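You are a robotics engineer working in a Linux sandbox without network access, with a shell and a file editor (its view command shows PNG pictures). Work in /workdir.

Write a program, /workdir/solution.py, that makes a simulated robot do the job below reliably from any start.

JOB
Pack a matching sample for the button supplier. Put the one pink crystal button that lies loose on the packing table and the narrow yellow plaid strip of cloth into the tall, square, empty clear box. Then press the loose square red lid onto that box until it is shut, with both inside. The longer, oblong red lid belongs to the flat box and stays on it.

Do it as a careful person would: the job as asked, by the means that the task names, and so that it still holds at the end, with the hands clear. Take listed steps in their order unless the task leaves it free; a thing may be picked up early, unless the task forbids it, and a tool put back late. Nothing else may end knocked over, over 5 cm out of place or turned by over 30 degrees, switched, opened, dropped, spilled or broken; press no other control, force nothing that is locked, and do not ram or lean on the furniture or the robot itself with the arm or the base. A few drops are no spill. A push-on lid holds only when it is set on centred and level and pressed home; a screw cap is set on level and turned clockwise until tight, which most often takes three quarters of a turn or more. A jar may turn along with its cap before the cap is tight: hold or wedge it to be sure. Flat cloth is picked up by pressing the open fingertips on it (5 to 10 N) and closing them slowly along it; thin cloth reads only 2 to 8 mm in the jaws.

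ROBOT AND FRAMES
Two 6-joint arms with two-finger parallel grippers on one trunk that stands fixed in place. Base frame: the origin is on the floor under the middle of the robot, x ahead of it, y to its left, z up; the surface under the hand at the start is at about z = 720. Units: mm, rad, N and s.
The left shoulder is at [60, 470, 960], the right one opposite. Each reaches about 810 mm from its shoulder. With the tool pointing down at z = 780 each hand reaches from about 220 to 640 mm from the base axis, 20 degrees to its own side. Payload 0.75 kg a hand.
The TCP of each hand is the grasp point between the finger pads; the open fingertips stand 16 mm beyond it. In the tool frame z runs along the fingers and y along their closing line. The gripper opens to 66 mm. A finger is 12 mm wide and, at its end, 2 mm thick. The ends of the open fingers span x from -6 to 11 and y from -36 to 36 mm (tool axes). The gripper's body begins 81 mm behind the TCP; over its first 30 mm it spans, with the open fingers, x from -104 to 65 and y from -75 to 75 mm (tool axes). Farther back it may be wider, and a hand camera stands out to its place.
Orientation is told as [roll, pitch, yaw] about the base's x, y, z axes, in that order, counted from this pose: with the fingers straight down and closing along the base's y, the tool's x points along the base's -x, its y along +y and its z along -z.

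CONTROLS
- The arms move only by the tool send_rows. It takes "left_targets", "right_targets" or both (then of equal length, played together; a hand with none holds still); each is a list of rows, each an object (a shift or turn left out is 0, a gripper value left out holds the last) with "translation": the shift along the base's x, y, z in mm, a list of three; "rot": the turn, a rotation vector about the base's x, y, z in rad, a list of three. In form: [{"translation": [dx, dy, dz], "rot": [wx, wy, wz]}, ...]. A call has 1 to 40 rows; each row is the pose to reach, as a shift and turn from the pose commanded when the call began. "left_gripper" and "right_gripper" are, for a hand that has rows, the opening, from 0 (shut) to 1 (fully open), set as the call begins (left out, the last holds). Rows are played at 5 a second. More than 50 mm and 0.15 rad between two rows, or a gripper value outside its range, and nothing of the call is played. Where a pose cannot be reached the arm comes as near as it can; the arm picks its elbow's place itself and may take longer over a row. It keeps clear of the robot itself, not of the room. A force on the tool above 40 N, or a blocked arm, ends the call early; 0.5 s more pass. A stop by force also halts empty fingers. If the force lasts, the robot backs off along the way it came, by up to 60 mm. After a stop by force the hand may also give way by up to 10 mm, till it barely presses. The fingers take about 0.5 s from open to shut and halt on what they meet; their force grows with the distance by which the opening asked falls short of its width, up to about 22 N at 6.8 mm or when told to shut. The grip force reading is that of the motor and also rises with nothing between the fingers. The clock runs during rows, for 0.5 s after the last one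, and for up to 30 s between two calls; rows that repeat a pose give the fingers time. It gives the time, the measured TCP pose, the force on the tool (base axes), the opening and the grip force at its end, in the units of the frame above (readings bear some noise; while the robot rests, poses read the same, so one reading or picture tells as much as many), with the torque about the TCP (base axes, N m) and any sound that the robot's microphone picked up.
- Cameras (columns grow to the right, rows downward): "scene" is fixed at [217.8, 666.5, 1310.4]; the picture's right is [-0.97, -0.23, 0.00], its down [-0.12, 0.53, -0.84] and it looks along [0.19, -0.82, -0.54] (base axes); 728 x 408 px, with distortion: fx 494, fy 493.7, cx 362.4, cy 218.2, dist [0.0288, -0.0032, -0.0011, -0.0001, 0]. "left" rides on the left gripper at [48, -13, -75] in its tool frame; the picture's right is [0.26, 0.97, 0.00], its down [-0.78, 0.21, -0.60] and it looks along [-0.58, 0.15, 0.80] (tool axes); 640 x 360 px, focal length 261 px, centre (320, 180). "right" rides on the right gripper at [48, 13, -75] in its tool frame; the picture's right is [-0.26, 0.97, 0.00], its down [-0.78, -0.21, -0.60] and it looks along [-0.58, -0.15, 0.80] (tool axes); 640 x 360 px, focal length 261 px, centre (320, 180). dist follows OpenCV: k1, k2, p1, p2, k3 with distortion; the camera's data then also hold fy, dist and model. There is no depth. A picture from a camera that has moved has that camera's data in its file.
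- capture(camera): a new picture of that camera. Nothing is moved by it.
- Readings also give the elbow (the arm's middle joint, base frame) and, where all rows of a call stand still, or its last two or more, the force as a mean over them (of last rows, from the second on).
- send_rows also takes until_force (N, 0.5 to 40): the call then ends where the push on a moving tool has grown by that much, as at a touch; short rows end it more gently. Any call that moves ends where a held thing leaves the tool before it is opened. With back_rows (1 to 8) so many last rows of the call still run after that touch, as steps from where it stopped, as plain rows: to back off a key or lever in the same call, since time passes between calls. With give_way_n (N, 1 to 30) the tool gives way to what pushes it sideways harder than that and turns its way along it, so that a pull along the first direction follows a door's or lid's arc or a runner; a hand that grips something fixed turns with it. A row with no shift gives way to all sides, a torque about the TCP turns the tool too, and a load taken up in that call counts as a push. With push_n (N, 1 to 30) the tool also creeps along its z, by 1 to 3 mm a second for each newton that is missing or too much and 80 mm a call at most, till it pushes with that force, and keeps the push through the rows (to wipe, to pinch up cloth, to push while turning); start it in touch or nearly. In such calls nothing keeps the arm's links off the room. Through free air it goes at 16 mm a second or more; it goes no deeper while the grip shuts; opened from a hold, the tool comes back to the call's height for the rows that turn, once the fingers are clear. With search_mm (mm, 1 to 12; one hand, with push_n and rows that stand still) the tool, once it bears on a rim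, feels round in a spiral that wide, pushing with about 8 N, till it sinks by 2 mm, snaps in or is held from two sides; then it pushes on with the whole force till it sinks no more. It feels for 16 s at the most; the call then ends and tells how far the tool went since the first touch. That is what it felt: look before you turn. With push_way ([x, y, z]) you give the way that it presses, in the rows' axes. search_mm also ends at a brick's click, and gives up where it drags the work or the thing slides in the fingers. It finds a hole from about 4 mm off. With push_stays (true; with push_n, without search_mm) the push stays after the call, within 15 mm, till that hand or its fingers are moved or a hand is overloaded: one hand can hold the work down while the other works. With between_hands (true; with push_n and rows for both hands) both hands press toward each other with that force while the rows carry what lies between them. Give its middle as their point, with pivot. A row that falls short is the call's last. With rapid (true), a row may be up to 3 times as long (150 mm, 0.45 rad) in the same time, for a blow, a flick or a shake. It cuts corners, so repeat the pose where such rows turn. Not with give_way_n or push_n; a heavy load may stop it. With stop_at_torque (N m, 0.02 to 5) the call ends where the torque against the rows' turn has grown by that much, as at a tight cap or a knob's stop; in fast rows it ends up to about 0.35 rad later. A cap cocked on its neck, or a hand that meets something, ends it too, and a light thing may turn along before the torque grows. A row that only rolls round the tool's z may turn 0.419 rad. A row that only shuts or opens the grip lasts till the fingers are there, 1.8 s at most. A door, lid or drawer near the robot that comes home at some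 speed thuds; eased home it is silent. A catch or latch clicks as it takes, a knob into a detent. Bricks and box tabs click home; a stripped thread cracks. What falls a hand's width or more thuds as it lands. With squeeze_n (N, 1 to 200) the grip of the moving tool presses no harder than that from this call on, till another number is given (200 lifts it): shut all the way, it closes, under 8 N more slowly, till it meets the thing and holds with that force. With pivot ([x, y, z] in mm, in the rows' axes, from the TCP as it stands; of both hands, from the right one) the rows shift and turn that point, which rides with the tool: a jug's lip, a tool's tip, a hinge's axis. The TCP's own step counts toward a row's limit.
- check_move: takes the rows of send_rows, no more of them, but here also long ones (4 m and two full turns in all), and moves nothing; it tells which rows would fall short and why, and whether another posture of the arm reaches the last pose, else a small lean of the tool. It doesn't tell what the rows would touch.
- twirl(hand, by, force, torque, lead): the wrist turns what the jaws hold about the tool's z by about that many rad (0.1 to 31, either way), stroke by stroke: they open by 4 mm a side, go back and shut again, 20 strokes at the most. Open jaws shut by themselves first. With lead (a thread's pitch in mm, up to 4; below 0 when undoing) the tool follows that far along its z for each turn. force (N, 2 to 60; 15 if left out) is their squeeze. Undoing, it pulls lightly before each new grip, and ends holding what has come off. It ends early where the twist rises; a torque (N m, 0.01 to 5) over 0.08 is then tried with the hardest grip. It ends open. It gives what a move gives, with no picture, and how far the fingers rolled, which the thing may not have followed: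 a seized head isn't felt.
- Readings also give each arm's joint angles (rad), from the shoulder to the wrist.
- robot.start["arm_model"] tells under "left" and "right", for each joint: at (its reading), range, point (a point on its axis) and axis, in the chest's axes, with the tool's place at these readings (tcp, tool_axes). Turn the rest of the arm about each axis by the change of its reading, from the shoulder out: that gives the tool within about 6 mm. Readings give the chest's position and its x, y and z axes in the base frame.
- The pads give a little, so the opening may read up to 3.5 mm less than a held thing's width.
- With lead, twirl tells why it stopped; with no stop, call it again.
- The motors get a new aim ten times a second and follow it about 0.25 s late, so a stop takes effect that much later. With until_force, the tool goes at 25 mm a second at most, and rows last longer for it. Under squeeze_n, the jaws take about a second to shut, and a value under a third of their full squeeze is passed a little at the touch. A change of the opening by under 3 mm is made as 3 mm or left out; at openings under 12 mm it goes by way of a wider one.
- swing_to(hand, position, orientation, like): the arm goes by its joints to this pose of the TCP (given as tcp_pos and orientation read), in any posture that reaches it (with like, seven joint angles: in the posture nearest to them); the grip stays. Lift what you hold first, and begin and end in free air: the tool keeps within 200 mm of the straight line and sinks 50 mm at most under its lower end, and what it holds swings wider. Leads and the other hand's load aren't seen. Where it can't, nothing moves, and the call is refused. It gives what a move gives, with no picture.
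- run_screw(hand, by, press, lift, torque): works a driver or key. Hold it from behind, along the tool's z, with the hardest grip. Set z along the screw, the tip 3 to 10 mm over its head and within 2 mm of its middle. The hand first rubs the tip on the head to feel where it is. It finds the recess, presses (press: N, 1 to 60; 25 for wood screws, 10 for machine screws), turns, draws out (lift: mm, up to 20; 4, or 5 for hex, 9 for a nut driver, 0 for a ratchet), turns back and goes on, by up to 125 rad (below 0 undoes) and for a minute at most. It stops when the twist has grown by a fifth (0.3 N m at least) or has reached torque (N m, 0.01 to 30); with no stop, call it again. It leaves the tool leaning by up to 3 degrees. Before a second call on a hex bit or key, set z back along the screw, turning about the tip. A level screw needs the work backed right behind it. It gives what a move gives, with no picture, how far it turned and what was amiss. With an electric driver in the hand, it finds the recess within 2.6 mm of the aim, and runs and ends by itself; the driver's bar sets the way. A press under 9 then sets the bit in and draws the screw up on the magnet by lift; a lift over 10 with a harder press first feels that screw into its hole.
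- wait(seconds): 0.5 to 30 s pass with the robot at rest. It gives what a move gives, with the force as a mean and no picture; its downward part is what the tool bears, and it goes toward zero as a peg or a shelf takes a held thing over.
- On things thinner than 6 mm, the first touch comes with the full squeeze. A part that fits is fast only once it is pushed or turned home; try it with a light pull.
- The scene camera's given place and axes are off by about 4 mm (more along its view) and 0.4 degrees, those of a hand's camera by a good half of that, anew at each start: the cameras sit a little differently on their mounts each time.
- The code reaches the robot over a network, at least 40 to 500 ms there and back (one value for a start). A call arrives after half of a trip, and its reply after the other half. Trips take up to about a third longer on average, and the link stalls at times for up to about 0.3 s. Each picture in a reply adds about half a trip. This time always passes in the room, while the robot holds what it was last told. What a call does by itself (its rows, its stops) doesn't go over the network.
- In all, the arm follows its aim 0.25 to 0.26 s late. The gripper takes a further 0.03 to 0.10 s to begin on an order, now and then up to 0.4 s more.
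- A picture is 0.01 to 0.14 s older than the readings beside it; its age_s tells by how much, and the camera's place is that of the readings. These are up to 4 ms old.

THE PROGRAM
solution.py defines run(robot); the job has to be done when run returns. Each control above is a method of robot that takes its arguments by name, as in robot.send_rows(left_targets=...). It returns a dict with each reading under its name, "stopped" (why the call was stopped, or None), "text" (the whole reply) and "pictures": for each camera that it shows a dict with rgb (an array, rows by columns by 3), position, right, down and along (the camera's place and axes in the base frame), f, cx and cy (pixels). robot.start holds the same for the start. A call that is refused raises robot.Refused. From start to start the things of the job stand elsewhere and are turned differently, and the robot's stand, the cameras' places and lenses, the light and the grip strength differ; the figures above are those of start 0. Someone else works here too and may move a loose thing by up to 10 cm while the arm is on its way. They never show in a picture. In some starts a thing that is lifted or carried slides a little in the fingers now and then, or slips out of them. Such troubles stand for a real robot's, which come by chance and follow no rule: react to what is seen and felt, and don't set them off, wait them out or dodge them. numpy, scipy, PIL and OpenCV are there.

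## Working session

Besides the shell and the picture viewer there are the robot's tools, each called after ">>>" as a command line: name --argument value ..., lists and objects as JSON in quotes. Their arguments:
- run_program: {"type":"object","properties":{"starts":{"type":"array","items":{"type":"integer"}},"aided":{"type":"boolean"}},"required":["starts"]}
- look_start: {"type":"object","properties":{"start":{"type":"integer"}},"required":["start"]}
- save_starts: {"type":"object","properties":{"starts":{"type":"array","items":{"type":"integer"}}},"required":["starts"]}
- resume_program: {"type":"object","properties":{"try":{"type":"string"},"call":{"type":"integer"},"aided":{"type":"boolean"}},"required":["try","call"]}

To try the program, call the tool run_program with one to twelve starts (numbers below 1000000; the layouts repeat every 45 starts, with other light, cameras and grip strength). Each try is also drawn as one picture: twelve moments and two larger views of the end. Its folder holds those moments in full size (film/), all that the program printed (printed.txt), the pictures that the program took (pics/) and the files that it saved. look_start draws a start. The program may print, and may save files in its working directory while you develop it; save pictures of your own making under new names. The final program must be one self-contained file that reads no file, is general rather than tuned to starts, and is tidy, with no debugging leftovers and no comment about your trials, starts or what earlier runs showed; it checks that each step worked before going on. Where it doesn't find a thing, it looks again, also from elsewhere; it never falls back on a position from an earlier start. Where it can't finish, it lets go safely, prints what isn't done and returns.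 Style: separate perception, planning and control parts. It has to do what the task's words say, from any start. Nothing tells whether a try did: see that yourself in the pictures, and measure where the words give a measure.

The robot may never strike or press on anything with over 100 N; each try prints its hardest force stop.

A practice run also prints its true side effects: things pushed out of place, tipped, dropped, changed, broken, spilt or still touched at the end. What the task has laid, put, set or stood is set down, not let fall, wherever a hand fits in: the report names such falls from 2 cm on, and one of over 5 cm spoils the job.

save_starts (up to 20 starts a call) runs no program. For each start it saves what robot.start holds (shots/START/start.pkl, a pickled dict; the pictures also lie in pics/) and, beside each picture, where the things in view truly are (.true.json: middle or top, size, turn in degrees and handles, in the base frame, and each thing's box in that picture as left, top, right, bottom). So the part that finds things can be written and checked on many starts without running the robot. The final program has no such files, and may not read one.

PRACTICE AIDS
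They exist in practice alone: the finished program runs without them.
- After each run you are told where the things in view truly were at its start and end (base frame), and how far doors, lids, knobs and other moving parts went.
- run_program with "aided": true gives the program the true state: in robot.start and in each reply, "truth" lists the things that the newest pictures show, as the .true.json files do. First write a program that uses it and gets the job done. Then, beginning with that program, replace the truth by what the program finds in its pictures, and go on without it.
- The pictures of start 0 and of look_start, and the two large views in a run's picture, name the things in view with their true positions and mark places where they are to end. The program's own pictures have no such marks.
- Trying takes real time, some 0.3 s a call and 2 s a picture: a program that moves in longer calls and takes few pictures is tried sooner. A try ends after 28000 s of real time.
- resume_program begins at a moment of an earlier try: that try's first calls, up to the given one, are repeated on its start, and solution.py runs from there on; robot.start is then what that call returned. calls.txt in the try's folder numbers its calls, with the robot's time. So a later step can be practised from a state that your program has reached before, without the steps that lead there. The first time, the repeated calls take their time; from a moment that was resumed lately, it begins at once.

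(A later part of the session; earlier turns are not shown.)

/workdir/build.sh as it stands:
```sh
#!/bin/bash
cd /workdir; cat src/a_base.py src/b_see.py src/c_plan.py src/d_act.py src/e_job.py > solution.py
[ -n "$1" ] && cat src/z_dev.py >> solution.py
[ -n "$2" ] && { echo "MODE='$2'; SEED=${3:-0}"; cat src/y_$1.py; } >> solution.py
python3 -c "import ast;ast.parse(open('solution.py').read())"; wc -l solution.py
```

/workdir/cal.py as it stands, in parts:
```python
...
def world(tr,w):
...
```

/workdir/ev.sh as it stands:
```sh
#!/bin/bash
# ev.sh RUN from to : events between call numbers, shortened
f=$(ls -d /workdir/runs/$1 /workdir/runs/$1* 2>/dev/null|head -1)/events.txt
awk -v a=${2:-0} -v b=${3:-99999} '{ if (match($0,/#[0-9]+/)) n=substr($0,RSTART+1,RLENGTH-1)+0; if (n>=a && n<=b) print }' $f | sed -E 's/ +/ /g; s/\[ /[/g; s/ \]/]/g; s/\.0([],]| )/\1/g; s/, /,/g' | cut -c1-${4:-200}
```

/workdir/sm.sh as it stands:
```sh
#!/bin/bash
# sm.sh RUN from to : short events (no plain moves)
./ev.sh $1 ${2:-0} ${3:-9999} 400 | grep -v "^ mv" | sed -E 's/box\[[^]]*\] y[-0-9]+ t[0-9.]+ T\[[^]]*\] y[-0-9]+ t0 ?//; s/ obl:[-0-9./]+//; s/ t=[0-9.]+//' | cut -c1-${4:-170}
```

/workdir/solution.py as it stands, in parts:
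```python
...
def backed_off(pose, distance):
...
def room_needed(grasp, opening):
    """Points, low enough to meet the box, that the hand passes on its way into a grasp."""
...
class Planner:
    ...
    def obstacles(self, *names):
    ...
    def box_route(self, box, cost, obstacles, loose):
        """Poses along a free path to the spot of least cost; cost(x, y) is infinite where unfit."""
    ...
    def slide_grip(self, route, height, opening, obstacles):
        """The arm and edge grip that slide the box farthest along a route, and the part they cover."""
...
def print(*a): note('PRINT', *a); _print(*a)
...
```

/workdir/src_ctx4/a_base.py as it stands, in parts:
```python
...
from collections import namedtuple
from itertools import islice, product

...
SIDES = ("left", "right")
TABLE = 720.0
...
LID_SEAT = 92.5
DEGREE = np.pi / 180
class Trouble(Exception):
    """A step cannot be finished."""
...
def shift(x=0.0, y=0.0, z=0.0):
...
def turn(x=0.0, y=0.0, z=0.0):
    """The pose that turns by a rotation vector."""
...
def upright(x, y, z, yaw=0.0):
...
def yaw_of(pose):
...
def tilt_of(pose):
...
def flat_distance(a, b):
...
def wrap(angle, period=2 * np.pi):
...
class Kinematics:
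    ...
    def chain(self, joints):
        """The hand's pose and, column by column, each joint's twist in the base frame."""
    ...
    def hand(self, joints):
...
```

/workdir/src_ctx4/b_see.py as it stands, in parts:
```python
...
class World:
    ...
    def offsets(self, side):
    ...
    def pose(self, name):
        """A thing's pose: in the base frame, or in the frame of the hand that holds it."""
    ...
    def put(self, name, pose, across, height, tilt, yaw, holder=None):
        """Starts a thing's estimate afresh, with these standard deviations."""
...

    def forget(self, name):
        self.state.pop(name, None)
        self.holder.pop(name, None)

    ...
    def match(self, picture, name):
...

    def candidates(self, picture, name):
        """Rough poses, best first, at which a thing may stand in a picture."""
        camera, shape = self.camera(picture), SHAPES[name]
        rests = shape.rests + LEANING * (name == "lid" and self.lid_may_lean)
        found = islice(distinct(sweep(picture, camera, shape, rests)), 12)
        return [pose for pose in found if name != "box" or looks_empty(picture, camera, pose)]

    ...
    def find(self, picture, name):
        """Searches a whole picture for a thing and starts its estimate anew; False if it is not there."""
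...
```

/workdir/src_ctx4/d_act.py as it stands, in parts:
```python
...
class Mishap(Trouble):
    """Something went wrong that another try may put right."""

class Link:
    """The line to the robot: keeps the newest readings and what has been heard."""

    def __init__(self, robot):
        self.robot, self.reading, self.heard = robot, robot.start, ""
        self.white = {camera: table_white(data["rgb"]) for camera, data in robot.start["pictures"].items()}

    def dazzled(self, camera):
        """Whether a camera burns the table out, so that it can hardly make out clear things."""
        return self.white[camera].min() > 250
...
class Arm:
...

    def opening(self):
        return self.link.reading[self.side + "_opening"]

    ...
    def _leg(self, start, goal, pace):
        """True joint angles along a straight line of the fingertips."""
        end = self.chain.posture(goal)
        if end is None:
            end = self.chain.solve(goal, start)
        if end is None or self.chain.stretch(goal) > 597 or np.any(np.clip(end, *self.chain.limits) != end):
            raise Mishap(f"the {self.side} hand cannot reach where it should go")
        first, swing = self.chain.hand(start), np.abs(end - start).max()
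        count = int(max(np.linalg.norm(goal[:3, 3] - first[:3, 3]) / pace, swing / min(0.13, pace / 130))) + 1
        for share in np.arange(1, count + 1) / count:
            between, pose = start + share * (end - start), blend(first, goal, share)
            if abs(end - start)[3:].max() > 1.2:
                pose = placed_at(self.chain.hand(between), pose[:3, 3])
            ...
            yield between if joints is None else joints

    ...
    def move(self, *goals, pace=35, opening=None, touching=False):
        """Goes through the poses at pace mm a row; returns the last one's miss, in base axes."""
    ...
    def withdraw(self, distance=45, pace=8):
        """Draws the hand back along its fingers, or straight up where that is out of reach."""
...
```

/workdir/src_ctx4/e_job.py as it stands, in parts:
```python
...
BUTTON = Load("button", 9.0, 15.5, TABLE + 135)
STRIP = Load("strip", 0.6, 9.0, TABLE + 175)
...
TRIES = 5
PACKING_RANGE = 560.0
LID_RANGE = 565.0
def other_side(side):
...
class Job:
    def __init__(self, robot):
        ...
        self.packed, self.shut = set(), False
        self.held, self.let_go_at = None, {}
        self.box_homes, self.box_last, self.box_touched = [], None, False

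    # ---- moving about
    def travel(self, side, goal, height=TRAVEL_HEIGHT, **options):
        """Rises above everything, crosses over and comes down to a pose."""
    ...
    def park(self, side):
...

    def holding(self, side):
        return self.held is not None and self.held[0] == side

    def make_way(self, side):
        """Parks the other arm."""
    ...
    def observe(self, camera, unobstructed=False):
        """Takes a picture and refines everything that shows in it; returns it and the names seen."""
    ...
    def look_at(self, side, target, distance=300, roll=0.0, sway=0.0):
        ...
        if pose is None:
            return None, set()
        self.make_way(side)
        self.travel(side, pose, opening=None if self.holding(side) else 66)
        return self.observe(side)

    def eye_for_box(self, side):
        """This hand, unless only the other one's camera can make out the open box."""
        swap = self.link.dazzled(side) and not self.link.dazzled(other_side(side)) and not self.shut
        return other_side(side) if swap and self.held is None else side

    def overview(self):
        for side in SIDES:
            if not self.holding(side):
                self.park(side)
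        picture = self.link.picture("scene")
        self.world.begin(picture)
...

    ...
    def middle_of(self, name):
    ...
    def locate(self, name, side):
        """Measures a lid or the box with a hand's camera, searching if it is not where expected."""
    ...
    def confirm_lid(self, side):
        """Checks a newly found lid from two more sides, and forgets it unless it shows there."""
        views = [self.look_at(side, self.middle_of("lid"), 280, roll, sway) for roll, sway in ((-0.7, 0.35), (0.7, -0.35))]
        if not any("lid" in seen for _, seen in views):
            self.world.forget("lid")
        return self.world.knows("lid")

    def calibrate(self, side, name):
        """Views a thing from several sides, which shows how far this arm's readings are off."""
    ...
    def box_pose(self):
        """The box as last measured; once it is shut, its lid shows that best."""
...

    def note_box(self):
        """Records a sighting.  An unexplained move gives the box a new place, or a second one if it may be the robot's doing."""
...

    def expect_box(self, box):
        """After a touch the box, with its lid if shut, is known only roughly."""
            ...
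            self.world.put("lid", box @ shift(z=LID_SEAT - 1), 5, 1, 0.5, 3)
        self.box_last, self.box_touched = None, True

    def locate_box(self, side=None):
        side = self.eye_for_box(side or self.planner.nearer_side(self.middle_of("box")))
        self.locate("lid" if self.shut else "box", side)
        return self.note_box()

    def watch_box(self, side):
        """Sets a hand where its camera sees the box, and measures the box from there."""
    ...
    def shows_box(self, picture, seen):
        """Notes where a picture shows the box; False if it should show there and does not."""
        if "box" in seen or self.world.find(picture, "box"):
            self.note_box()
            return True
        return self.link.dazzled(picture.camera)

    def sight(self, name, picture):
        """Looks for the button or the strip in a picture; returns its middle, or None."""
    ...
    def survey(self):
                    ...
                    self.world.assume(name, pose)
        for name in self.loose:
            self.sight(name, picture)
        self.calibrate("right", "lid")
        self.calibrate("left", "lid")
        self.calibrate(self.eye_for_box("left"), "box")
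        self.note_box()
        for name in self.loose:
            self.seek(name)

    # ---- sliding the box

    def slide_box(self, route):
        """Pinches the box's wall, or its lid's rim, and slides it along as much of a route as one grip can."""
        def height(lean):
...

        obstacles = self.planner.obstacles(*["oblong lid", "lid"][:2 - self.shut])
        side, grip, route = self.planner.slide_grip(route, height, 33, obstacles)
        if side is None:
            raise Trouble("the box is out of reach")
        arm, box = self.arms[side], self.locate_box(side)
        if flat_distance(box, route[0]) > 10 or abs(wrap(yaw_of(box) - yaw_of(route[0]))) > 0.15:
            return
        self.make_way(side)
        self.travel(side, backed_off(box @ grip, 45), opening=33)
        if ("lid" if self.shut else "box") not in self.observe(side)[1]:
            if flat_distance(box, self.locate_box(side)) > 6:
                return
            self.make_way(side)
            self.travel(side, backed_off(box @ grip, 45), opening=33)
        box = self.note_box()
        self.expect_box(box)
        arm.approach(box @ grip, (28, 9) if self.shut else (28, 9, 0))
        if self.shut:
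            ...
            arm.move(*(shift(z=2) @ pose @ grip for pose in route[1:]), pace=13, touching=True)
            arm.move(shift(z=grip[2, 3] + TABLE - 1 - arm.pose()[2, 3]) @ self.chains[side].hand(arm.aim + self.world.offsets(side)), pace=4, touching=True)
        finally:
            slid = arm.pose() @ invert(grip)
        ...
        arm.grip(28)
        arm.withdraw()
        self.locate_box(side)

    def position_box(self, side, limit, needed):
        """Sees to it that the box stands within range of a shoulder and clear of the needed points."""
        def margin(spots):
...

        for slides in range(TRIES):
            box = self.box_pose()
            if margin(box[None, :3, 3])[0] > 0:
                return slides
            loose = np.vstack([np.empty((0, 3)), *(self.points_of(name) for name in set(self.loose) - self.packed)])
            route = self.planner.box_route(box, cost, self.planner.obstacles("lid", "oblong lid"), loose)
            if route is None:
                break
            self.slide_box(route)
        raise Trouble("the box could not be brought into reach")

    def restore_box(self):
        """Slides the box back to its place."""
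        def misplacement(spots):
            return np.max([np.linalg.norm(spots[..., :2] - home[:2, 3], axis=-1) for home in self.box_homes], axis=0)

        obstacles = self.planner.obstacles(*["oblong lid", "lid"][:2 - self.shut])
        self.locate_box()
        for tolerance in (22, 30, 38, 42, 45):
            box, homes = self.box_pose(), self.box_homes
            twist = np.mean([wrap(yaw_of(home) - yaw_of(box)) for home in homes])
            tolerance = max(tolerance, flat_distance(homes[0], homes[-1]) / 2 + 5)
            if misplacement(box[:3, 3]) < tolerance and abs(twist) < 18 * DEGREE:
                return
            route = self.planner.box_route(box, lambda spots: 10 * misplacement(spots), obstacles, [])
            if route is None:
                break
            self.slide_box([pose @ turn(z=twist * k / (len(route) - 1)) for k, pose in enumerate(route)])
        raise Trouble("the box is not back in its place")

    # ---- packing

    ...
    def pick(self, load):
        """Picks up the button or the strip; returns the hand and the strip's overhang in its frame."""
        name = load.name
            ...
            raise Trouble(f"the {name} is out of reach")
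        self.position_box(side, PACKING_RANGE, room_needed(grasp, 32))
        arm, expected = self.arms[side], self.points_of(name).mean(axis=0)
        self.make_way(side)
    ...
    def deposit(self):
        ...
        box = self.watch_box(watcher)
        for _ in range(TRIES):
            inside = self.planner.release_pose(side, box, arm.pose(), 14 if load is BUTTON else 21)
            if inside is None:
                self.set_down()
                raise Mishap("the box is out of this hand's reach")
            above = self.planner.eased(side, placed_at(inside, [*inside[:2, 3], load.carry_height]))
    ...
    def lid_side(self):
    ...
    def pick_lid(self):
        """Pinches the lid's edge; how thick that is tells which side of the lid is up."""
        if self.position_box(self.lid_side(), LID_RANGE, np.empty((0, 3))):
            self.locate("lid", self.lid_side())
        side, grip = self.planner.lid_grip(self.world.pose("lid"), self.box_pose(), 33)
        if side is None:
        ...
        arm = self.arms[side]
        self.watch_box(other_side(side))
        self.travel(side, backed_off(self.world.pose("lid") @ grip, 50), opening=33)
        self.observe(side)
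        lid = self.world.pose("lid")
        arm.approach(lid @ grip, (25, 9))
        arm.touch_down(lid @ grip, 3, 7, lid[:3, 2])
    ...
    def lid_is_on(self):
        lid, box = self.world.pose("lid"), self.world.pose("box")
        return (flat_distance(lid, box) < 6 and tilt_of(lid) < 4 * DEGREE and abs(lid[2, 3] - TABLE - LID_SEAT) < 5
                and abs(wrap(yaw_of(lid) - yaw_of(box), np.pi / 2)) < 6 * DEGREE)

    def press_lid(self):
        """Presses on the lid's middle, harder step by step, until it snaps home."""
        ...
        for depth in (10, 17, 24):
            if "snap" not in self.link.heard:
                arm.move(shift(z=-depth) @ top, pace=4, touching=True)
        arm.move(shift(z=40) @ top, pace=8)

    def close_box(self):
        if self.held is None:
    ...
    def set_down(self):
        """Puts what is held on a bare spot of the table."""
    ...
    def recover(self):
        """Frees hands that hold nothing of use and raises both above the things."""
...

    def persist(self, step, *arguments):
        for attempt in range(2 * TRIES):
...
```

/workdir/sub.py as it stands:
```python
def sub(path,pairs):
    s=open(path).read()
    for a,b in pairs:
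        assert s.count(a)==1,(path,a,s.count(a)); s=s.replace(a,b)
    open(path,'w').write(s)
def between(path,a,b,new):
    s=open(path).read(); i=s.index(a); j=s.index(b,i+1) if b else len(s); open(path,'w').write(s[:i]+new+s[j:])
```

```bash
cd /workdir && cat > ed1.py <<'EOF'
from sub import *
E='src/e_job.py'
sub(E,[
("""        self.held, self.let_go_at = None, {}
        self.box_homes, self.box_last, self.box_touched = [], None, False
""","""        self.held, self.let_go_at = None, {}
        self.box_home, self.troubles = None, []
"""),
("""        self.make_way(side)
        self.travel(side, pose, opening=None if self.holding(side) else 66)
        return self.observe(side)
""","""        self.make_way(side)
        try:
            self.travel(side, pose, opening=None if self.holding(side) else 66)
        except OutOfReach:
            return None, set()
        return self.observe(side)
"""),
("""        views = [self.look_at(side, self.middle_of("lid"), 280, roll, sway) for roll, sway in ((-0.7, 0.35), (0.7, -0.35))]
        if not any("lid" in seen for _, seen in views):
""","""        confirmed = False
        for roll, sway in ((-0.7, 0.35), (0.7, -0.35)):
            self.world.settle_lid()
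            confirmed |= "lid" in self.look_at(side, self.middle_of("lid"), 280, roll, sway)[1]
        if not confirmed:
"""),
("""        self.box_last, self.box_touched = None, True
""",""),
("""        self.locate("lid" if self.shut else "box", side)
        return self.note_box()
""","""        self.locate(self.box_mark(), side)
        return self.box_pose()
"""),
("""        if "box" in seen or self.world.find(picture, "box"):
            self.note_box()
            return True
        return self.link.dazzled(picture.camera)
""","""        return "box" in seen or self.world.find(picture, "box") or self.link.dazzled(picture.camera)
"""),
('"""Notes where a picture shows the box; False if it should show there and does not."""','"""False if the box should show in a picture and does not."""'),
("""        for name in self.loose:
            self.sight(name, picture)
        self.calibrate("right", "lid")
        self.calibrate("left", "lid")
        self.calibrate(self.eye_for_box("left"), "box")
        self.note_box()
""","""            elif name == "box" and self.box_home is None:
                self.box_home = self.box_pose()
        for name in self.loose:
            self.sight(name, picture)
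        self.calibrate("right", "lid")
        self.calibrate("left", "lid")
        self.calibrate(self.eye_for_box("left"), "box")
        if self.box_home is None or flat_distance(self.box_home, self.box_pose()) < 20:
            self.box_home = self.box_pose()
"""),
("""        arm, box = self.arms[side], self.locate_box(side)
        if flat_distance(box, route[0]) > 10 or abs(wrap(yaw_of(box) - yaw_of(route[0]))) > 0.15:
            return
        self.make_way(side)
        self.travel(side, backed_off(box @ grip, 45), opening=33)
        if ("lid" if self.shut else "box") not in self.observe(side)[1]:
            if flat_distance(box, self.locate_box(side)) > 6:
                return
            self.make_way(side)
            self.travel(side, backed_off(box @ grip, 45), opening=33)
        box = self.note_box()
        self.expect_box(box)
""","""        arm, box = self.arms[side], self.locate_box(side)
        if flat_distance(box, route[0]) > 10 or abs(wrap(yaw_of(box) - yaw_of(route[0]))) > 0.15:
            raise Mishap("the box is no longer where it was")
        self.make_way(side)
        self.hover(side, box @ grip, self.box_mark())
        box = self.box_pose()
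        self.expect_box(box)
"""),
("""            arm.move(shift(z=grip[2, 3] + TABLE - 1 - arm.pose()[2, 3]) @ self.chains[side].hand(arm.aim + self.world.offsets(side)), pace=4, touching=True)
""","""            arm.move(shift(z=TABLE + grip[2, 3] - 1 - arm.pose()[2, 3]) @ arm.aimed_pose(), pace=4, touching=True)
"""),
('''"""Sees to it that the box stands within range of a shoulder and clear of the needed points."""''',
 '''"""Slides the box, if need be, into a shoulder's range and clear of some points; False if it cannot."""'''),
("""        for slides in range(TRIES):
            box = self.box_pose()
            if margin(box[None, :3, 3])[0] > 0:
                return slides
""","""        for _ in range(TRIES):
            box = self.box_pose()
            if margin(box[None, :3, 3])[0] > 0:
                return True
"""),
("""            if route is None:
                break
            self.slide_box(route)
        raise Trouble("the box could not be brought into reach")
""","""            if route is None or not self.slide_box(route):
                break
        return False
"""),
('''"""Pinches the box's wall, or its lid's rim, and slides it along as much of a route as one grip can."""''',
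 '''"""Slides the box by its wall or its lid's rim as far along a route as one grip can; False if none can."""'''),
("""        if side is None:
            raise Trouble("the box is out of reach")
        arm, box""","""        if side is None:
            return False
        arm, box"""),
("""        arm.withdraw()
        self.locate_box(side)
""","""        arm.withdraw()
        self.locate_box(side)
        return True
"""),
('''"""Picks up the button or the strip; returns the hand and the strip's overhang in its frame."""''','''"""Picks the button or the strip up from the table."""'''),
("""        self.position_box(side, PACKING_RANGE, room_needed(grasp, 32))
""","""        if not self.position_box(side, PACKING_RANGE, room_needed(grasp, 32)):
            raise Trouble("the box could not be brought into reach")
"""),
("""        if self.position_box(self.lid_side(), LID_RANGE, np.empty((0, 3))):
            self.locate("lid", self.lid_side())
""","""        box = self.box_pose()
        if flat_distance(self.world.pose("lid"), box) > 100:
            self.position_box(self.lid_side(), LID_RANGE, np.empty((0, 3)))
        if flat_distance(self.box_pose(), box) > 5:
            self.locate("lid", self.lid_side())
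"""),
("""        self.watch_box(other_side(side))
        self.travel(side, backed_off(self.world.pose("lid") @ grip, 50), opening=33)
        self.observe(side)
        lid = self.world.pose("lid")
""","""        self.make_way(side)
        self.hover(side, self.world.pose("lid") @ grip, "lid")
        lid = self.world.pose("lid")
"""),
("""        lid, box = self.world.pose("lid"), self.world.pose("box")
        return (flat_distance(lid, box) < 6 and tilt_of(lid) < 4 * DEGREE and abs(lid[2, 3] - TABLE - LID_SEAT) < 5
                and abs(wrap(yaw_of(lid) - yaw_of(box), np.pi / 2)) < 6 * DEGREE)
""","""        lid, box = self.world.pose("lid"), self.world.pose("box")
        level = tilt_of(lid) < 4 * DEGREE and abs(lid[2, 3] - TABLE - LID_SEAT) < 5
        centred = flat_distance(lid, box) < 6 and abs(wrap(yaw_of(lid) - yaw_of(box), np.pi / 2)) < 6 * DEGREE
        return level and (centred or "snap" in self.link.heard)
"""),
("""            if "snap" not in self.link.heard:
                arm.move(shift(z=-depth) @ top, pace=4, touching=True)
""","""            arm.move(shift(z=-depth) @ top, pace=4, touching=True)
            if "snap" in self.link.heard:
                break
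"""),
])
between(E,'    def note_box(self):','    def expect_box','''    def box_mark(self):
        """The shape by which the box is measured."""
        return "lid" if self.shut else "box"

''')
between(E,'    def restore_box(self):','    # ---- packing','''    def restore_box(self):
        """Slides the box back to where it stood at first."""
        def cost(spots):
            return 10 * np.linalg.norm(spots[:, :2] - home[:2, 3], axis=1)

        home = self.box_home
        if home is None:
            return
        self.locate_box()
        for tolerance in (22, 30, 38, 42, 45):
            box = self.box_pose()
            twist = wrap(yaw_of(home) - yaw_of(box))
            if flat_distance(box, home) < tolerance and abs(twist) < 18 * DEGREE:
                return
            route = self.planner.box_route(box, cost, self.around_box(), [])
            if route is not None:
                self.slide_box([pose @ turn(z=twist * k / (len(route) - 1)) for k, pose in enumerate(route)])
        raise Trouble("the box is not back in its place")

''')
sub(E,[
("""        obstacles = self.planner.obstacles(*["oblong lid", "lid"][:2 - self.shut])
        side, grip, route = self.planner.slide_grip(route, height, 33, obstacles)
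""","""        side, grip, route = self.planner.slide_grip(route, height, 33, self.around_box())
"""),
("""cost, self.planner.obstacles("lid", "oblong lid"), loose)""","cost, self.around_box(), loose)"),
("""    # ---- sliding the box

""",'''    def hover(self, side, grasp, name):
        """Brings the open hand above a grasp on the lid or the box, and makes sure that this has not moved."""
        before = self.world.pose(name)
        self.travel(side, backed_off(grasp, 45), opening=33)
        picture, seen = self.observe(side)
        if name not in seen and not self.world.glimpsed(picture, name):
            self.locate(name, self.eye_for_box(side) if name == "box" else side)
            if flat_distance(before, self.world.pose(name)) > 6:
                raise Mishap(f"the {name} is no longer where it was")
            self.make_way(side)
            self.travel(side, backed_off(grasp, 45), opening=33)

    # ---- sliding the box

    def around_box(self):
        return self.planner.obstacles("oblong lid") if self.shut else self.planner.obstacles("oblong lid", "lid")

'''),
])
s=open(E).read(); i=s.index('    def persist(self')
open(E,'w').write(s[:i]+'''    def let_go(self):
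        """Leaves both hands empty and above the things."""
        self.recover()
        if self.held is not None:
            self.set_down()
            self.recover()

    def persist(self, step):
        for attempt in range(1, 2 * TRIES + 1):
            try:
                if attempt > 1:
                    self.recover()
                return step()
            except Mishap as mishap:
                if attempt == 2 * TRIES:
                    raise
                print(f"Trying again: {mishap}.")

    def carry_out(self, *steps):
        """Does the steps in order, up to the first one that cannot be finished."""
        try:
            for step in steps:
                self.persist(step)
        except Trouble as trouble:
            self.troubles.append(str(trouble))

    def report(self):
        undone = [f"the {name} is not in the box" for name in self.loose if name not in self.packed]
        undone += ["the lid is not shut"] * (not self.shut) + self.troubles
        return f"Not done: {'; '.join(undone)}." if undone else "Done: the box is packed and shut."


def run(robot):
    job = Job(robot)
    job.carry_out(job.survey, partial(job.pack, BUTTON), partial(job.pack, STRIP), job.close_box)
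    job.carry_out(job.let_go, job.restore_box)
    job.carry_out(job.let_go, job.park_both)
    print(job.report())
''')
sub(E,[("""    def overview(self):
        for side in SIDES:
            if not self.holding(side):
                self.park(side)
        picture""","""    def overview(self):
        self.park_both()
        picture"""),
("""    def holding(self, side):""","""    def park_both(self):
        for side in SIDES:
            self.park(side)

    def holding(self, side):"""),
])
sub('src/a_base.py',[("from itertools import","from functools import partial\nfrom itertools import")])
sub('src/d_act.py',[('''class Link:
''','''class OutOfReach(Mishap):
    """A move was not begun because the arm cannot make it."""


class Link:
'''),
('raise Mishap(f"the {self.side} hand cannot reach','raise OutOfReach(f"the {self.side} hand cannot reach'),
("""    def opening(self):""","""    def aimed_pose(self):
        \"\"\"Where the hand would be if it touched nothing.\"\"\"
        return self.chain.hand(self.aim + self.world.offsets(self.side))

    def opening(self):"""),
])
sub('src/b_see.py',[('''    def forget(self, name):''','''    def settle_lid(self):
        """A lid that seems to lie low and nearly level does lie flat on the table."""
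        lid = self.state["lid"]
        if lid[2, 3] < TABLE + 28 and tilt_of(lid) < 15 * DEGREE:
            self.put("lid", upright(*lid[:2, 3], TABLE + 8.6, yaw_of(lid)), 8, 1, 1, 4)

    def forget(self, name):'''),
('''    def candidates(self, picture, name):''','''    def glimpsed(self, picture, name):
        """Whether the little that a picture can show of a thing's outline is where it should be."""
        fit = self.match(picture, name)
        return fit is not None and fit.support > 0.85 and fit.surprise < 10

    def candidates(self, picture, name):'''),
])
EOF
python3 ed1.py && ./build.sh dev && grep -n "note_box\|box_touched\|box_last\|tidy_up" solution.py; python3 -m pyflakes solution.py 2>/dev/null | head
```

```text
1883 solution.py
```

```bash
cd /workdir && python3 - <<'EOF'
from sub import *
sub('src/e_job.py',[("""        self.make_way(side)
        self.hover(side, self.world.pose("lid") @ grip, "lid")
""","""        self.watch_box(other_side(side))
        self.hover(side, self.world.pose("lid") @ grip, "lid")
""")])
EOF
./build.sh dev
```

```text
1883 solution.py
```

>>> run_program --starts '[10,12,14,15,17,20]' --aided true

```text
start 10: the program ran to its end; ended at 373 s after 249 calls; force stops 1, the hardest at 40 N; side effects: none; picture: runs/031_start10/film.png
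truly, at the start (base frame, mm): crystal button middle [339.0, 354.0, 723.0], turned -159.0 degrees; tall lidded box middle [372.0, 72.0, 766.0], turned 99.0 degrees; plaid strip middle [426.0, 297.0, 721.0], its own corners [[383.0, 323.0, 721.0], [416.0, 254.0, 724.0], [451.0, 268.0, 721.0], [445.0, 304.0, 721.0]], 100% lying open; lid middle [397.0, -80.0, 791.0], turned -90.0 degrees; lid middle [440.0, -70.0, 779.0], turned 0.0 degrees; flat button box middle [440.0, -70.0, 750.0], turned 0.0 degrees; lilac crystal button middle [564.0, 261.0, 723.0], turned 26.0 degrees; lilac crystal button middle [553.0, 287.0, 723.0], turned -6.0 degrees; lilac crystal button middle [566.0, 280.0, 723.0], turned 4.0 degrees; lilac crystal button middle [567.0, 296.0, 723.0], turned -76.0 degrees; small zip bag middle [584.0, 287.0, 724.0], its own corners [[532.0, 296.0, 725.0], [556.0, 242.0, 725.0], [637.0, 277.0, 722.0], [612.0, 332.0, 721.0]], 100% lying open; lilac crystal button middle [586.0, 287.0, 723.0], turned -86.0 degrees; lilac crystal button middle [581.0, 301.0, 723.0], turned -36.0 degrees
truly, at the end (base frame, mm): tall lidded box middle [370.0, 66.0, 766.0], turned 98.0 degrees; lilac crystal button middle [474.0, 499.0, 728.0], turned 55.0 degrees; crystal button middle [473.0, 534.0, 727.0], turned -24.0 degrees; crystal button middle [474.0, 549.0, 727.0], turned -37.0 degrees; narrow zip bag of eight lilac buttons middle [500.0, 542.0, 734.0], its own corners [[547.0, 518.0, 728.0], [544.0, 571.0, 729.0], [452.0, 566.0, 738.0], [455.0, 513.0, 737.0]], 100% lying open; oblong tub middle [502.0, 542.0, 745.0], turned -87.0 degrees; narrow zip bag of blue buttons middle [503.0, 542.0, 727.0], its own corners [[455.0, 566.0, 729.0], [458.0, 513.0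, 729.0], [551.0, 519.0, 726.0], [548.0, 571.0, 726.0]], 100% lying open; lid middle [370.0, 66.0, 811.0], turned -172.0 degrees; crystal button middle [472.0, 610.0, 728.0], turned -18.0 degrees; lilac crystal button middle [553.0, 287.0, 723.0], turned -6.0 degrees; narrow zip bag middle [581.0, 425.0, 722.0], its own corners [[541.0, 455.0, 721.0], [537.0, 400.0, 722.0], [617.0, 395.0, 723.0], [621.0, 450.0, 721.0]], 100% lying open; lilac crystal button middle [567.0, 296.0, 723.0], turned -76.0 degrees; lilac crystal button middle [566.0, 280.0, 723.0], turned 4.0 degrees; lilac crystal button middle [581.0, 301.0, 723.0], turned -36.0 degrees; lilac crystal button middle [564.0, 261.0, 723.0], turned 26.0 degrees; small zip bag middle [584.0, 287.0, 724.0], its own corners [[532.0, 296.0, 725.0], [556.0, 242.0, 725.0], [637.0, 277.0, 722.0], [612.0, 332.0, 721.0]], 100% lying open
Trying again: the right hand was stopped: stopped in row 6 (right hand): the held thing left the tool; the commanded pose is now the measured one.
Trying again: the right hand was stopped: stopped in row 18 (right hand): the held thing left the tool; the commanded pose is now the measured one.
Trying again: the left hand was stopped: stopped in row 1 (left hand): the force on the tool passed its limit at 40 N (the readings are from after the stop); the commanded pose is now the measured one.
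Done: the box is packed and shut.

start 12: the program ran to its end; ended at 876 s after 430 calls; force stops 0; side effects: none; picture: runs/031_start12/film.png
truly, at the start (base frame, mm): crystal button middle [230.0, 176.0, 723.0], turned -99.0 degrees; tall lidded box middle [476.0, 68.0, 766.0], turned 127.0 degrees; plaid strip middle [476.0, 247.0, 721.0], its own corners [[433.0, 273.0, 721.0], [466.0, 204.0, 724.0], [501.0, 218.0, 721.0], [495.0, 254.0, 721.0]], 100% lying open; lid middle [447.0, -130.0, 791.0], turned -90.0 degrees; lid middle [490.0, -120.0, 779.0], turned 0.0 degrees; flat button box middle [490.0, -120.0, 750.0], turned 0.0 degrees
truly, at the end (base frame, mm): crystal button middle [477.0, 67.0, 727.0], turned -100.0 degrees; tall lidded box middle [475.0, 67.0, 766.0], turned 127.0 degrees; plaid strip middle [468.0, 62.0, 728.0], its own corners [[434.0, 53.0, 725.0], [442.0, 44.0, 727.0], [480.0, 42.0, 725.0], [489.0, 76.0, 731.0]], 100% lying open; lid middle [432.0, -185.0, 769.0], turned -112.0 degrees; lid middle [493.0, -108.0, 779.0], turned -6.0 degrees; flat button box middle [493.0, -108.0, 750.0], turned -6.0 degrees
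Trying again: the box is no longer where it was.
Trying again: the lid is not in the fingers.
Trying again: the lid is no longer where it was.
Trying again: the lid is no longer where it was.
Trying again: the lid is not in the fingers.
Trying again: the lid is not in the fingers.
Trying again: the lid is not in the fingers.
Trying again: the lid is not in the fingers.
Trying again: the lid is not in the fingers.
Trying again: the lid is not in the fingers.
Not done: the lid is not shut; the lid is not in the fingers.

start 14: the program ran to its end; ended at 320 s after 174 calls; force stops 0; side effects: none; picture: runs/031_start14/film.png
truly, at the start (base frame, mm): crystal button middle [273.0, 156.0, 723.0], turned 151.0 degrees; tall lidded box middle [541.0, 115.0, 766.0], turned -126.0 degrees; plaid strip middle [426.0, 297.0, 721.0], its own corners [[383.0, 323.0, 721.0], [416.0, 254.0, 724.0], [451.0, 268.0, 721.0], [445.0, 304.0, 721.0]], 100% lying open; lid middle [397.0, -80.0, 791.0], turned -90.0 degrees; lid middle [440.0, -70.0, 779.0], turned 0.0 degrees; flat button box middle [440.0, -70.0, 750.0], turned 0.0 degrees
truly, at the end (base frame, mm): tall lidded box middle [550.0, 113.0, 766.0], turned -125.0 degrees; lilac crystal button middle [475.0, 484.0, 728.0], turned 84.0 degrees; lilac crystal button middle [484.0, 474.0, 729.0], turned 42.0 degrees; lilac crystal button middle [474.0, 499.0, 728.0], turned 55.0 degrees; lilac crystal button middle [489.0, 487.0, 729.0], turned -66.0 degrees; lilac crystal button middle [498.0, 476.0, 732.0], turned -13.0 degrees; lilac crystal button middle [488.0, 500.0, 730.0], turned 84.0 degrees; narrow zip bag of seven lilac buttons middle [504.0, 488.0, 735.0], its own corners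 [[457.0, 511.0, 730.0], [460.0, 459.0, 729.0], [553.0, 464.0, 738.0], [549.0, 517.0, 739.0]], 100% lying open; lilac crystal button middle [501.0, 495.0, 732.0], turned -43.0 degrees; crystal button middle [473.0, 534.0, 727.0], turned -24.0 degrees; lilac crystal button middle [507.0, 482.0, 727.0], turned -59.0 degrees; crystal button middle [474.0, 549.0, 727.0], turned -37.0 degrees; narrow zip bag of lilac buttons and one blue middle [508.0, 488.0, 727.0], its own corners [[556.0, 464.0, 729.0], [553.0, 517.0, 729.0], [460.0, 512.0, 726.0], [463.0, 459.0, 725.0]], 100% lying open; lilac crystal button middle [501.0, 530.0, 733.0], turned -53.0 degrees; crystal button middle [491.0, 534.0, 727.0], turned 5.0 degrees; crystal button middle [509.0, 502.0, 727.0], turned 48.0 degrees
Done: the box is packed and shut.

start 15: the program ran to its end; ended at 277 s after 178 calls; force stops 0; side effects: none; picture: runs/031_start15/film.png
truly, at the start (base frame, mm): crystal button middle [327.0, 201.0, 723.0], turned 14.0 degrees; tall lidded box middle [381.0, 36.0, 766.0], turned -78.0 degrees; plaid strip middle [426.0, 197.0, 721.0], its own corners [[383.0, 223.0, 721.0], [416.0, 154.0, 724.0], [451.0, 168.0, 721.0], [445.0, 204.0, 721.0]], 100% lying open; lid middle [397.0, -180.0, 791.0], turned -90.0 degrees; lid middle [440.0, -170.0, 779.0], turned 0.0 degrees; flat button box middle [440.0, -170.0, 750.0], turned 0.0 degrees; lilac crystal button middle [552.0, 187.0, 723.0], turned -6.0 degrees; lilac crystal button middle [564.0, 162.0, 723.0], turned 26.0 degrees; lilac crystal button middle [566.0, 180.0, 723.0], turned 5.0 degrees; lilac crystal button middle [567.0, 197.0, 723.0], turned -76.0 degrees; lilac crystal button middle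 [578.0, 168.0, 723.0], turned 86.0 degrees; lilac crystal button middle [581.0, 201.0, 723.0], turned -36.0 degrees; small zip bag middle [584.0, 187.0, 724.0], its own corners [[532.0, 196.0, 725.0], [556.0, 142.0, 725.0], [637.0, 178.0, 722.0], [612.0, 232.0, 721.0]], 100% lying open; lilac crystal button middle [586.0, 187.0, 723.0], turned -86.0 degrees; lilac crystal button middle [595.0, 175.0, 723.0], turned -28.0 degrees; lilac crystal button middle [475.0, 384.0, 728.0], turned 84.0 degrees
truly, at the end (base frame, mm): tall lidded box middle [381.0, 34.0, 766.0], turned -78.0 degrees; lilac crystal button middle [474.0, 399.0, 728.0], turned 55.0 degrees; lilac crystal button middle [475.0, 384.0, 728.0], turned 84.0 degrees; crystal button middle [473.0, 434.0, 727.0], turned -24.0 degrees; crystal button middle [474.0, 449.0, 727.0], turned -37.0 degrees; lilac crystal button middle [484.0, 374.0, 729.0], turned 42.0 degrees; lilac crystal button middle [488.0, 400.0, 730.0], turned 84.0 degrees; lilac crystal button middle [489.0, 387.0, 729.0], turned -66.0 degrees; lilac crystal button middle [472.0, 484.0, 728.0], turned -72.0 degrees; lilac crystal button middle [498.0, 376.0, 732.0], turned -13.0 degrees; crystal button middle [491.0, 434.0, 727.0], turned 5.0 degrees; narrow zip bag of seven lilac buttons middle [504.0, 388.0, 735.0], its own corners [[457.0, 411.0, 730.0], [460.0, 359.0, 729.0], [553.0, 364.0, 738.0], [549.0, 417.0, 739.0]], 100% lying open; lilac crystal button middle [501.0, 430.0, 733.0], turned -53.0 degrees; crystal button middle [488.0, 451.0, 727.0], turned -80.0 degrees; lilac crystal button middle [499.0, 444.0, 733.0], turned -33.0 degrees; lilac crystal button middle [501.0, 395.0, 732.0], turned -43.0 degrees
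Done: the box is packed and shut.

start 17: the program ran to its end; ended at 269 s after 177 calls; force stops 0; side effects: none; picture: runs/031_start17/film.png
truly, at the start (base frame, mm): crystal button middle [454.0, 170.0, 723.0], turned 90.0 degrees; tall lidded box middle [561.0, 40.0, 766.0], turned -178.0 degrees; plaid strip middle [426.0, 247.0, 721.0], its own corners [[383.0, 273.0, 721.0], [416.0, 204.0, 724.0], [451.0, 218.0, 721.0], [445.0, 254.0, 721.0]], 100% lying open; lid middle [397.0, -130.0, 791.0], turned -90.0 degrees; lid middle [440.0, -120.0, 779.0], turned 0.0 degrees; flat button box middle [440.0, -120.0, 750.0], turned 0.0 degrees; lilac crystal button middle [553.0, 237.0, 723.0], turned -6.0 degrees; lilac crystal button middle [564.0, 211.0, 723.0], turned 26.0 degrees; lilac crystal button middle [566.0, 230.0, 723.0], turned 4.0 degrees; lilac crystal button middle [567.0, 246.0, 723.0], turned -76.0 degrees; lilac crystal button middle [578.0, 218.0, 723.0], turned 86.0 degrees; small zip bag middle [584.0, 237.0, 724.0], its own corners [[532.0, 246.0, 725.0], [556.0, 192.0, 725.0], [637.0, 227.0, 722.0], [612.0, 282.0, 721.0]], 100% lying open; lilac crystal button middle [581.0, 251.0, 723.0], turned -36.0 degrees; lilac crystal button middle [586.0, 237.0, 723.0], turned -86.0 degrees; lilac crystal button middle [595.0, 225.0, 723.0], turned -28.0 degrees; lilac crystal button middle [484.0, 424.0, 729.0], turned 42.0 degrees
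truly, at the end (base frame, mm): tall lidded box middle [560.0, 40.0, 766.0], turned -178.0 degrees; plaid strip middle [551.0, 35.0, 727.0], its own corners [[514.0, 54.0, 725.0], [525.0, 10.0, 726.0], [563.0, 9.0, 725.0], [575.0, 39.0, 732.0]], 100% lying open; lid middle [441.0, -119.0, 779.0], turned 1.0 degrees; flat button box middle [441.0, -119.0, 750.0], turned 1.0 degrees; square tub middle [590.0, -280.0, 754.0], turned -90.0 degrees; lilac crystal button middle [553.0, 237.0, 723.0], turned -6.0 degrees; lilac crystal button middle [567.0, 246.0, 723.0], turned -76.0 degrees; lilac crystal button middle [566.0, 230.0, 723.0], turned 4.0 degrees; lilac crystal button middle [581.0, 251.0, 723.0], turned -36.0 degrees; lilac crystal button middle [564.0, 211.0, 723.0], turned 26.0 degrees
Done: the box is packed and shut.

start 20: the program ran to its end; ended at 333 s after 197 calls; force stops 0; side effects: none; picture: runs/031_start20/film.png
truly, at the start (base frame, mm): crystal button middle [316.0, 104.0, 723.0], turned -15.0 degrees; tall lidded box middle [527.0, 109.0, 766.0], turned -117.0 degrees; plaid strip middle [426.0, 297.0, 721.0], its own corners [[383.0, 323.0, 721.0], [416.0, 254.0, 724.0], [451.0, 268.0, 721.0], [445.0, 304.0, 721.0]], 100% lying open; lid middle [397.0, -80.0, 791.0], turned -90.0 degrees; lid middle [440.0, -70.0, 779.0], turned 0.0 degrees; flat button box middle [440.0, -70.0, 750.0], turned 0.0 degrees; square tub middle [590.0, -230.0, 754.0], turned -90.0 degrees; lilac crystal button middle [552.0, 287.0, 723.0], turned -6.0 degrees; lilac crystal button middle [564.0, 262.0, 723.0], turned 26.0 degrees; lilac crystal button middle [566.0, 280.0, 723.0], turned 5.0 degrees; lilac crystal button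 middle [567.0, 297.0, 723.0], turned -76.0 degrees; lilac crystal button middle [578.0, 268.0, 723.0], turned 86.0 degrees; small zip bag middle [584.0, 287.0, 724.0], its own corners [[532.0, 296.0, 725.0], [556.0, 242.0, 725.0], [637.0, 278.0, 722.0], [612.0, 332.0, 721.0]], 100% lying open; lilac crystal button middle [581.0, 301.0, 723.0], turned -36.0 degrees; lilac crystal button middle [586.0, 287.0, 723.0], turned -86.0 degrees; lilac crystal button middle [595.0, 275.0, 723.0], turned -28.0 degrees
truly, at the end (base frame, mm): tall lidded box middle [532.0, 110.0, 766.0], turned -117.0 degrees; lilac crystal button middle [475.0, 484.0, 728.0], turned 84.0 degrees; lilac crystal button middle [484.0, 474.0, 729.0], turned 42.0 degrees; lilac crystal button middle [474.0, 499.0, 728.0], turned 55.0 degrees; lilac crystal button middle [489.0, 487.0, 729.0], turned -66.0 degrees; lilac crystal button middle [498.0, 476.0, 732.0], turned -13.0 degrees; lilac crystal button middle [488.0, 500.0, 730.0], turned 84.0 degrees; narrow zip bag of seven lilac buttons middle [504.0, 488.0, 735.0], its own corners [[457.0, 511.0, 730.0], [460.0, 459.0, 729.0], [553.0, 464.0, 738.0], [549.0, 517.0, 739.0]], 100% lying open; lilac crystal button middle [501.0, 495.0, 732.0], turned -43.0 degrees; crystal button middle [473.0, 534.0, 727.0], turned -24.0 degrees; lilac crystal button middle [507.0, 482.0, 727.0], turned -59.0 degrees; narrow zip bag of lilac buttons and one blue middle [508.0, 488.0, 727.0], its own corners [[556.0, 464.0, 729.0], [553.0, 517.0, 729.0], [460.0, 512.0, 726.0], [463.0, 459.0, 725.0]], 100% lying open; crystal button middle [474.0, 549.0, 727.0], turned -37.0 degrees; lilac crystal button middle [501.0, 530.0, 733.0], turned -53.0 degrees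; crystal button middle [491.0, 534.0, 727.0], turned 5.0 degrees; crystal button middle [509.0, 502.0, 727.0], turned 48.0 degrees
Trying again: the box is no longer where it was.
Done: the box is packed and shut.
```

```bash
cd /workdir && ./sm.sh 031_start12 0 999 165 | sed -n '/== close_box/,$p' | grep -v "confirm_lid\|position_box\|close_box\|grip . 2[56]" | head -110
```

```text
 see #129 right lid:0.42/0.42/2 box:0.97/0.31/1 
 find lid right True lid:0.76/0.73/4 lid:- lid:0.84/0.84/2 lid:0.92/0.34/1 lid:- lid:0.84/0.84/2 [512.5 -114.6 770.8]
 see #131 right lid:0.73/0.73/2 box:0.95/0.49/1 lid[519.3 -113.3 759.6] y-105 t37.4 T[447,-130,791] y-90 t7
 see #133 right lid:0.47/0.47/2 box:0.96/0.50/0 
== pick_lid #133
== slide_box #133
 see #136 left lid:0.14/0.11/13 box:1.00/1.00/0 
 see #138 left lid:- box:1.00/0.33/0
 grip l 0 -> 6.8
 grip l 28 -> 28.6
 see #148 left box:1.00/0.33/0 lid:0.10/0.07/12 
 see #151 right lid:0.59/0.59/2 box:0.94/0.28/1
 find lid right True lid:- lid:0.91/0.79/1 lid:0.81/0.25/0 lid:0.91/0.88/18 lid:0.79/0.43/4 lid:0.92/0.92/1 [513.2 -110.2 768.6]
 see #153 right lid:0.46/0.38/4 box:0.97/0.30/1 
 see #155 right lid:0.58/0.58/1 box:0.89/0.30/1 lid[519.1 -109.5 761.9] y-112 t38.5 T[447,-130,791] y-90 t7
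 see #157 left lid:0.14/0.11/2 box:0.70/0.58/14
 find box left True box:0.83/0.69/1 box:0.50/0.30/10 box:0.74/0.62/6 box:0.83/0.69/1 [353.1 -7.3 720.1]
 see #160 right lid:- box:-
 see #163 right lid:- lid:0.84/0.84/2 lid[520.5 -110.1 760.6] y-111 t38.6 T[447,-130,791] y-90 t7
 grip r 0 -> 0.0
PRINT Trying again: the lid is not in the fingers.
== recover #170
 see #176 right box:1.00/0.28/6
 find lid right True lid:- lid:0.84/0.84/3 lid:1.00/0.25/0 lid:- lid:0.75/0.40/3 lid:0.86/0.86/1 [518.1 -110.3 769.9]
 see #178 right lid:0.56/0.44/6 box:1.00/0.30/5
 see #180 right lid:0.38/0.38/5 box:0.73/0.11/7
 see #182 right box:1.00/0.67/7 obl:0.28/0.09/0 
 find lid right True lid:0.97/0.86/3 lid:1.00/0.85/1 lid:1.00/0.88/3 lid:0.85/0.85/1 lid:1.00/0.70/0 lid:0.95/0.95/0 [503.3 -123.4 813.1]
 see #184 right lid:0.64/0.38/1 box:0.96/0.40/2 lid[506.3 -121.8 809.4] y172 t39.9 T[447,-130,791] y-90 t7
 see #186 right lid:0.22/0.20/0 box:0.92/0.33/2 
== pick_lid #186
 see #188 right lid:- box:0.93/0.93/0 
 see #191 left lid:- box:-
 see #194 left lid:- lid:-
 find lid left True lid:- lid:- lid:0.74/0.26/1 lid:0.88/0.39/2 lid:- lid:0.83/0.83/1 [536.5 -142.1 758.7]
 see #196 left lid:0.83/0.83/0 box:- lid[535.4 -141.9 760.2] y-169 t17 T[447,-130,791] y-90 t7
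 see #198 left lid:0.71/0.57/1 box:- lid[536.2 -142.4 758.6] y-170 t17 T[447,-130,791] y-90 t7
PRINT Trying again: the lid is no longer where it was.
== recover #198
 see #201 right lid:0.34/0.32/12 box:1.00/0.21/0
 find lid right True lid:- lid:- lid:0.86/0.83/1 lid:0.94/0.26/1 lid:- lid:0.86/0.83/1 [521.3 -114. 769.2]
 see #203 right lid:0.58/0.48/2 box:0.91/0.26/0 
 see #205 right lid:0.29/0.28/3 box:-
 see #207 right box:1.00/0.31/0 obl:0.16/0.09/2 
 find lid right True lid:1.00/0.68/0 lid:0.92/0.62/2 lid:0.73/0.73/1 lid:1.00/0.67/4 lid:0.85/0.60/7 lid:0.73/0.73/1 [528.8 -107.6 750.]
 see #209 right lid:0.77/0.67/9 box:- lid[530.7 -106.9 745.2] y85 t19.8 T[447,-130,791] y-90 t7
 see #211 right lid:0.54/0.36/2 box:0.86/0.18/5
== pick_lid #211
 see #213 left lid:- box:0.96/0.78/2 
 see #216 right lid:0.44/0.28/20 box:-
 see #219 right lid:0.44/0.28/20 lid:0.46/0.40/1
 find lid right True lid:0.78/0.49/1 lid:0.90/0.90/2 lid:1.00/0.24/0 lid:- lid:1.00/0.31/1 lid:0.90/0.90/2 [508.1 -134.3 786.4]
 see #221 right lid:0.28/0.25/3 box:-
 see #223 right lid:0.83/0.83/2 box:0.86/0.18/1 lid[509.2 -134. 783.5] y4 t58.1 T[447,-130,791] y-90 t7
PRINT Trying again: the lid is no longer where it was.
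== recover #223
 see #225 right lid:0.61/0.61/1 box:0.97/0.35/0 lid[508.1 -134. 786.1] y4 t58.8 T[447,-130,791] y-90 t7
== pick_lid #225
 see #227 left lid:- box:0.85/0.70/0 
 see #229 right lid:- box:1.00/0.33/1 
 see #232 right lid:- lid:0.62/0.62/0 lid[508.6 -134.1 785.8] y3 t59.2 T[447,-130,791] y-90 t7
 grip r 0 -> 0.0
PRINT Trying again: the lid is not in the fingers.
== recover #243
 see #249 right box:1.00/0.47/0 obl:0.19/0.08/0 
 find lid right True lid:0.68/0.27/4 lid:1.00/0.63/4 lid:0.93/0.68/6 lid:0.86/0.47/1 lid:0.64/0.37/2 lid:0.96/0.69/5 [449.8 -127. 754.9]
 see #251 right lid:0.90/0.85/4 box:1.00/0.19/0 lid[451. -133.2 772.8] y2 t20.6 T[447,-130,791] y-90 t7
 see #253 right lid:0.88/0.88/3 box:0.96/0.42/1 lid[451.3 -133. 772.6] y1 t20.6 T[447,-130,791] y-90 t7
== pick_lid #253
 see #255 left lid:0.68/0.61/5 box:0.95/0.78/9 lid[452. -132.4 778.1] y3 t18.3 T[447,-130,791] y-90 t7
 see #258 right lid:0.52/0.23/0 box:-
 see #261 right lid:0.52/0.23/0 lid:0.92/0.92/1 lid[452.2 -132. 777.9] y3 t18.4 T[447,-130,791] y-90 t7
 grip r 0 -> 0.0
PRINT Trying again: the lid is not in the fingers.
== recover #269
 see #275 right box:0.98/0.44/1
 find lid right True lid:- lid:0.99/0.99/6 lid:0.91/0.91/9 lid:0.88/0.88/4 lid:1.00/1.00/10 lid:1.00/1.00/1 [453.9 -131.4 784.6]
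 see #277 right lid:0.96/0.96/1 box:0.96/0.21/0 lid[453.4 -131.8 786.8] y-0 t3.6 T[449,-129,791] y-90 t7
 see #279 right lid:1.00/1.00/0 box:1.00/0.38/0 lid[453.7 -131.9 787.2] y-0 t3.8 T[449,-129,791] y-90 t7
== pick_lid #279
 see #281 left lid:0.56/0.56/5 box:0.94/0.78/0 
 see #284 right lid:0.96/0.65/7 box:0.77/0.15/0 lid[453.5 -132.2 788.5] y-0 t6.1 T[449,-129,791] y-90 t7
 grip r 0 -> 0.0
PRINT Trying again: the lid is not in the fingers.
== recover #293
 see #300 right box:1.00/0.42/0
 find lid right True lid:0.80/0.74/9 lid:0.97/0.52/1 lid:1.00/0.55/2 lid:- lid:0.40/0.37/11 lid:0.94/0.93/2 [517.7 -106. 771.7]
 see #302 right lid:0.53/0.53/4 box:-
 see #304 right lid:0.67/0.67/2 box:0.94/0.32/0 lid[525.6 -104.6 764.] y166 t35.8 T[437,-182,770] y-112 t33
== pick_lid #304
 see #306 left lid:0.24/0.15/12 box:0.88/0.68/0 
 see #309 right lid:0.14/0.09/13 box:-
 see #312 right lid:0.14/0.09/13 lid:0.74/0.74/1 lid[525.9 -104.6 763.9] y166 t35.6 T[437,-182,770] y-112 t33
 grip r 0 -> 0.0
PRINT Trying again: the lid is not in the fingers.
== recover #323
 see #329 right box:1.00/0.26/0
 find lid right True lid:0.23/0.09/2 lid:- lid:- lid:0.62/0.59/0 lid:0.84/0.84/4 lid:0.91/0.91/1 [519.5 -107.1 770.8]
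 see #331 right lid:0.83/0.66/1 box:- lid[521.4 -107.9 767.] y170 t39.5 T[435,-183,769] y-112 t32
 see #333 right lid:0.48/0.46/3 box:0.97/0.33/0
== pick_lid #333
 see #335 left lid:0.18/0.10/19 box:0.96/0.73/0 
 see #338 right lid:- box:-
 see #341 right lid:- lid:0.90/0.90/0 lid[521.2 -108. 767.5] y170 t39.6 T[435,-183,769] y-112 t32
 grip r 0 -> 0.0
PRINT Trying again: the lid is not in the fingers.
== recover #352
 see #358 right box:0.97/0.30/0
 find lid right True lid:- lid:0.87/0.87/2 lid:0.62/0.25/1 lid:- lid:0.82/0.50/6 lid:0.90/0.90/1 [520. -107.1 770.]
 see #360 right lid:0.62/0.57/1 box:- lid[521. -107.9 766.8] y169 t38.3 T[434,-185,769] y-112 t32
```

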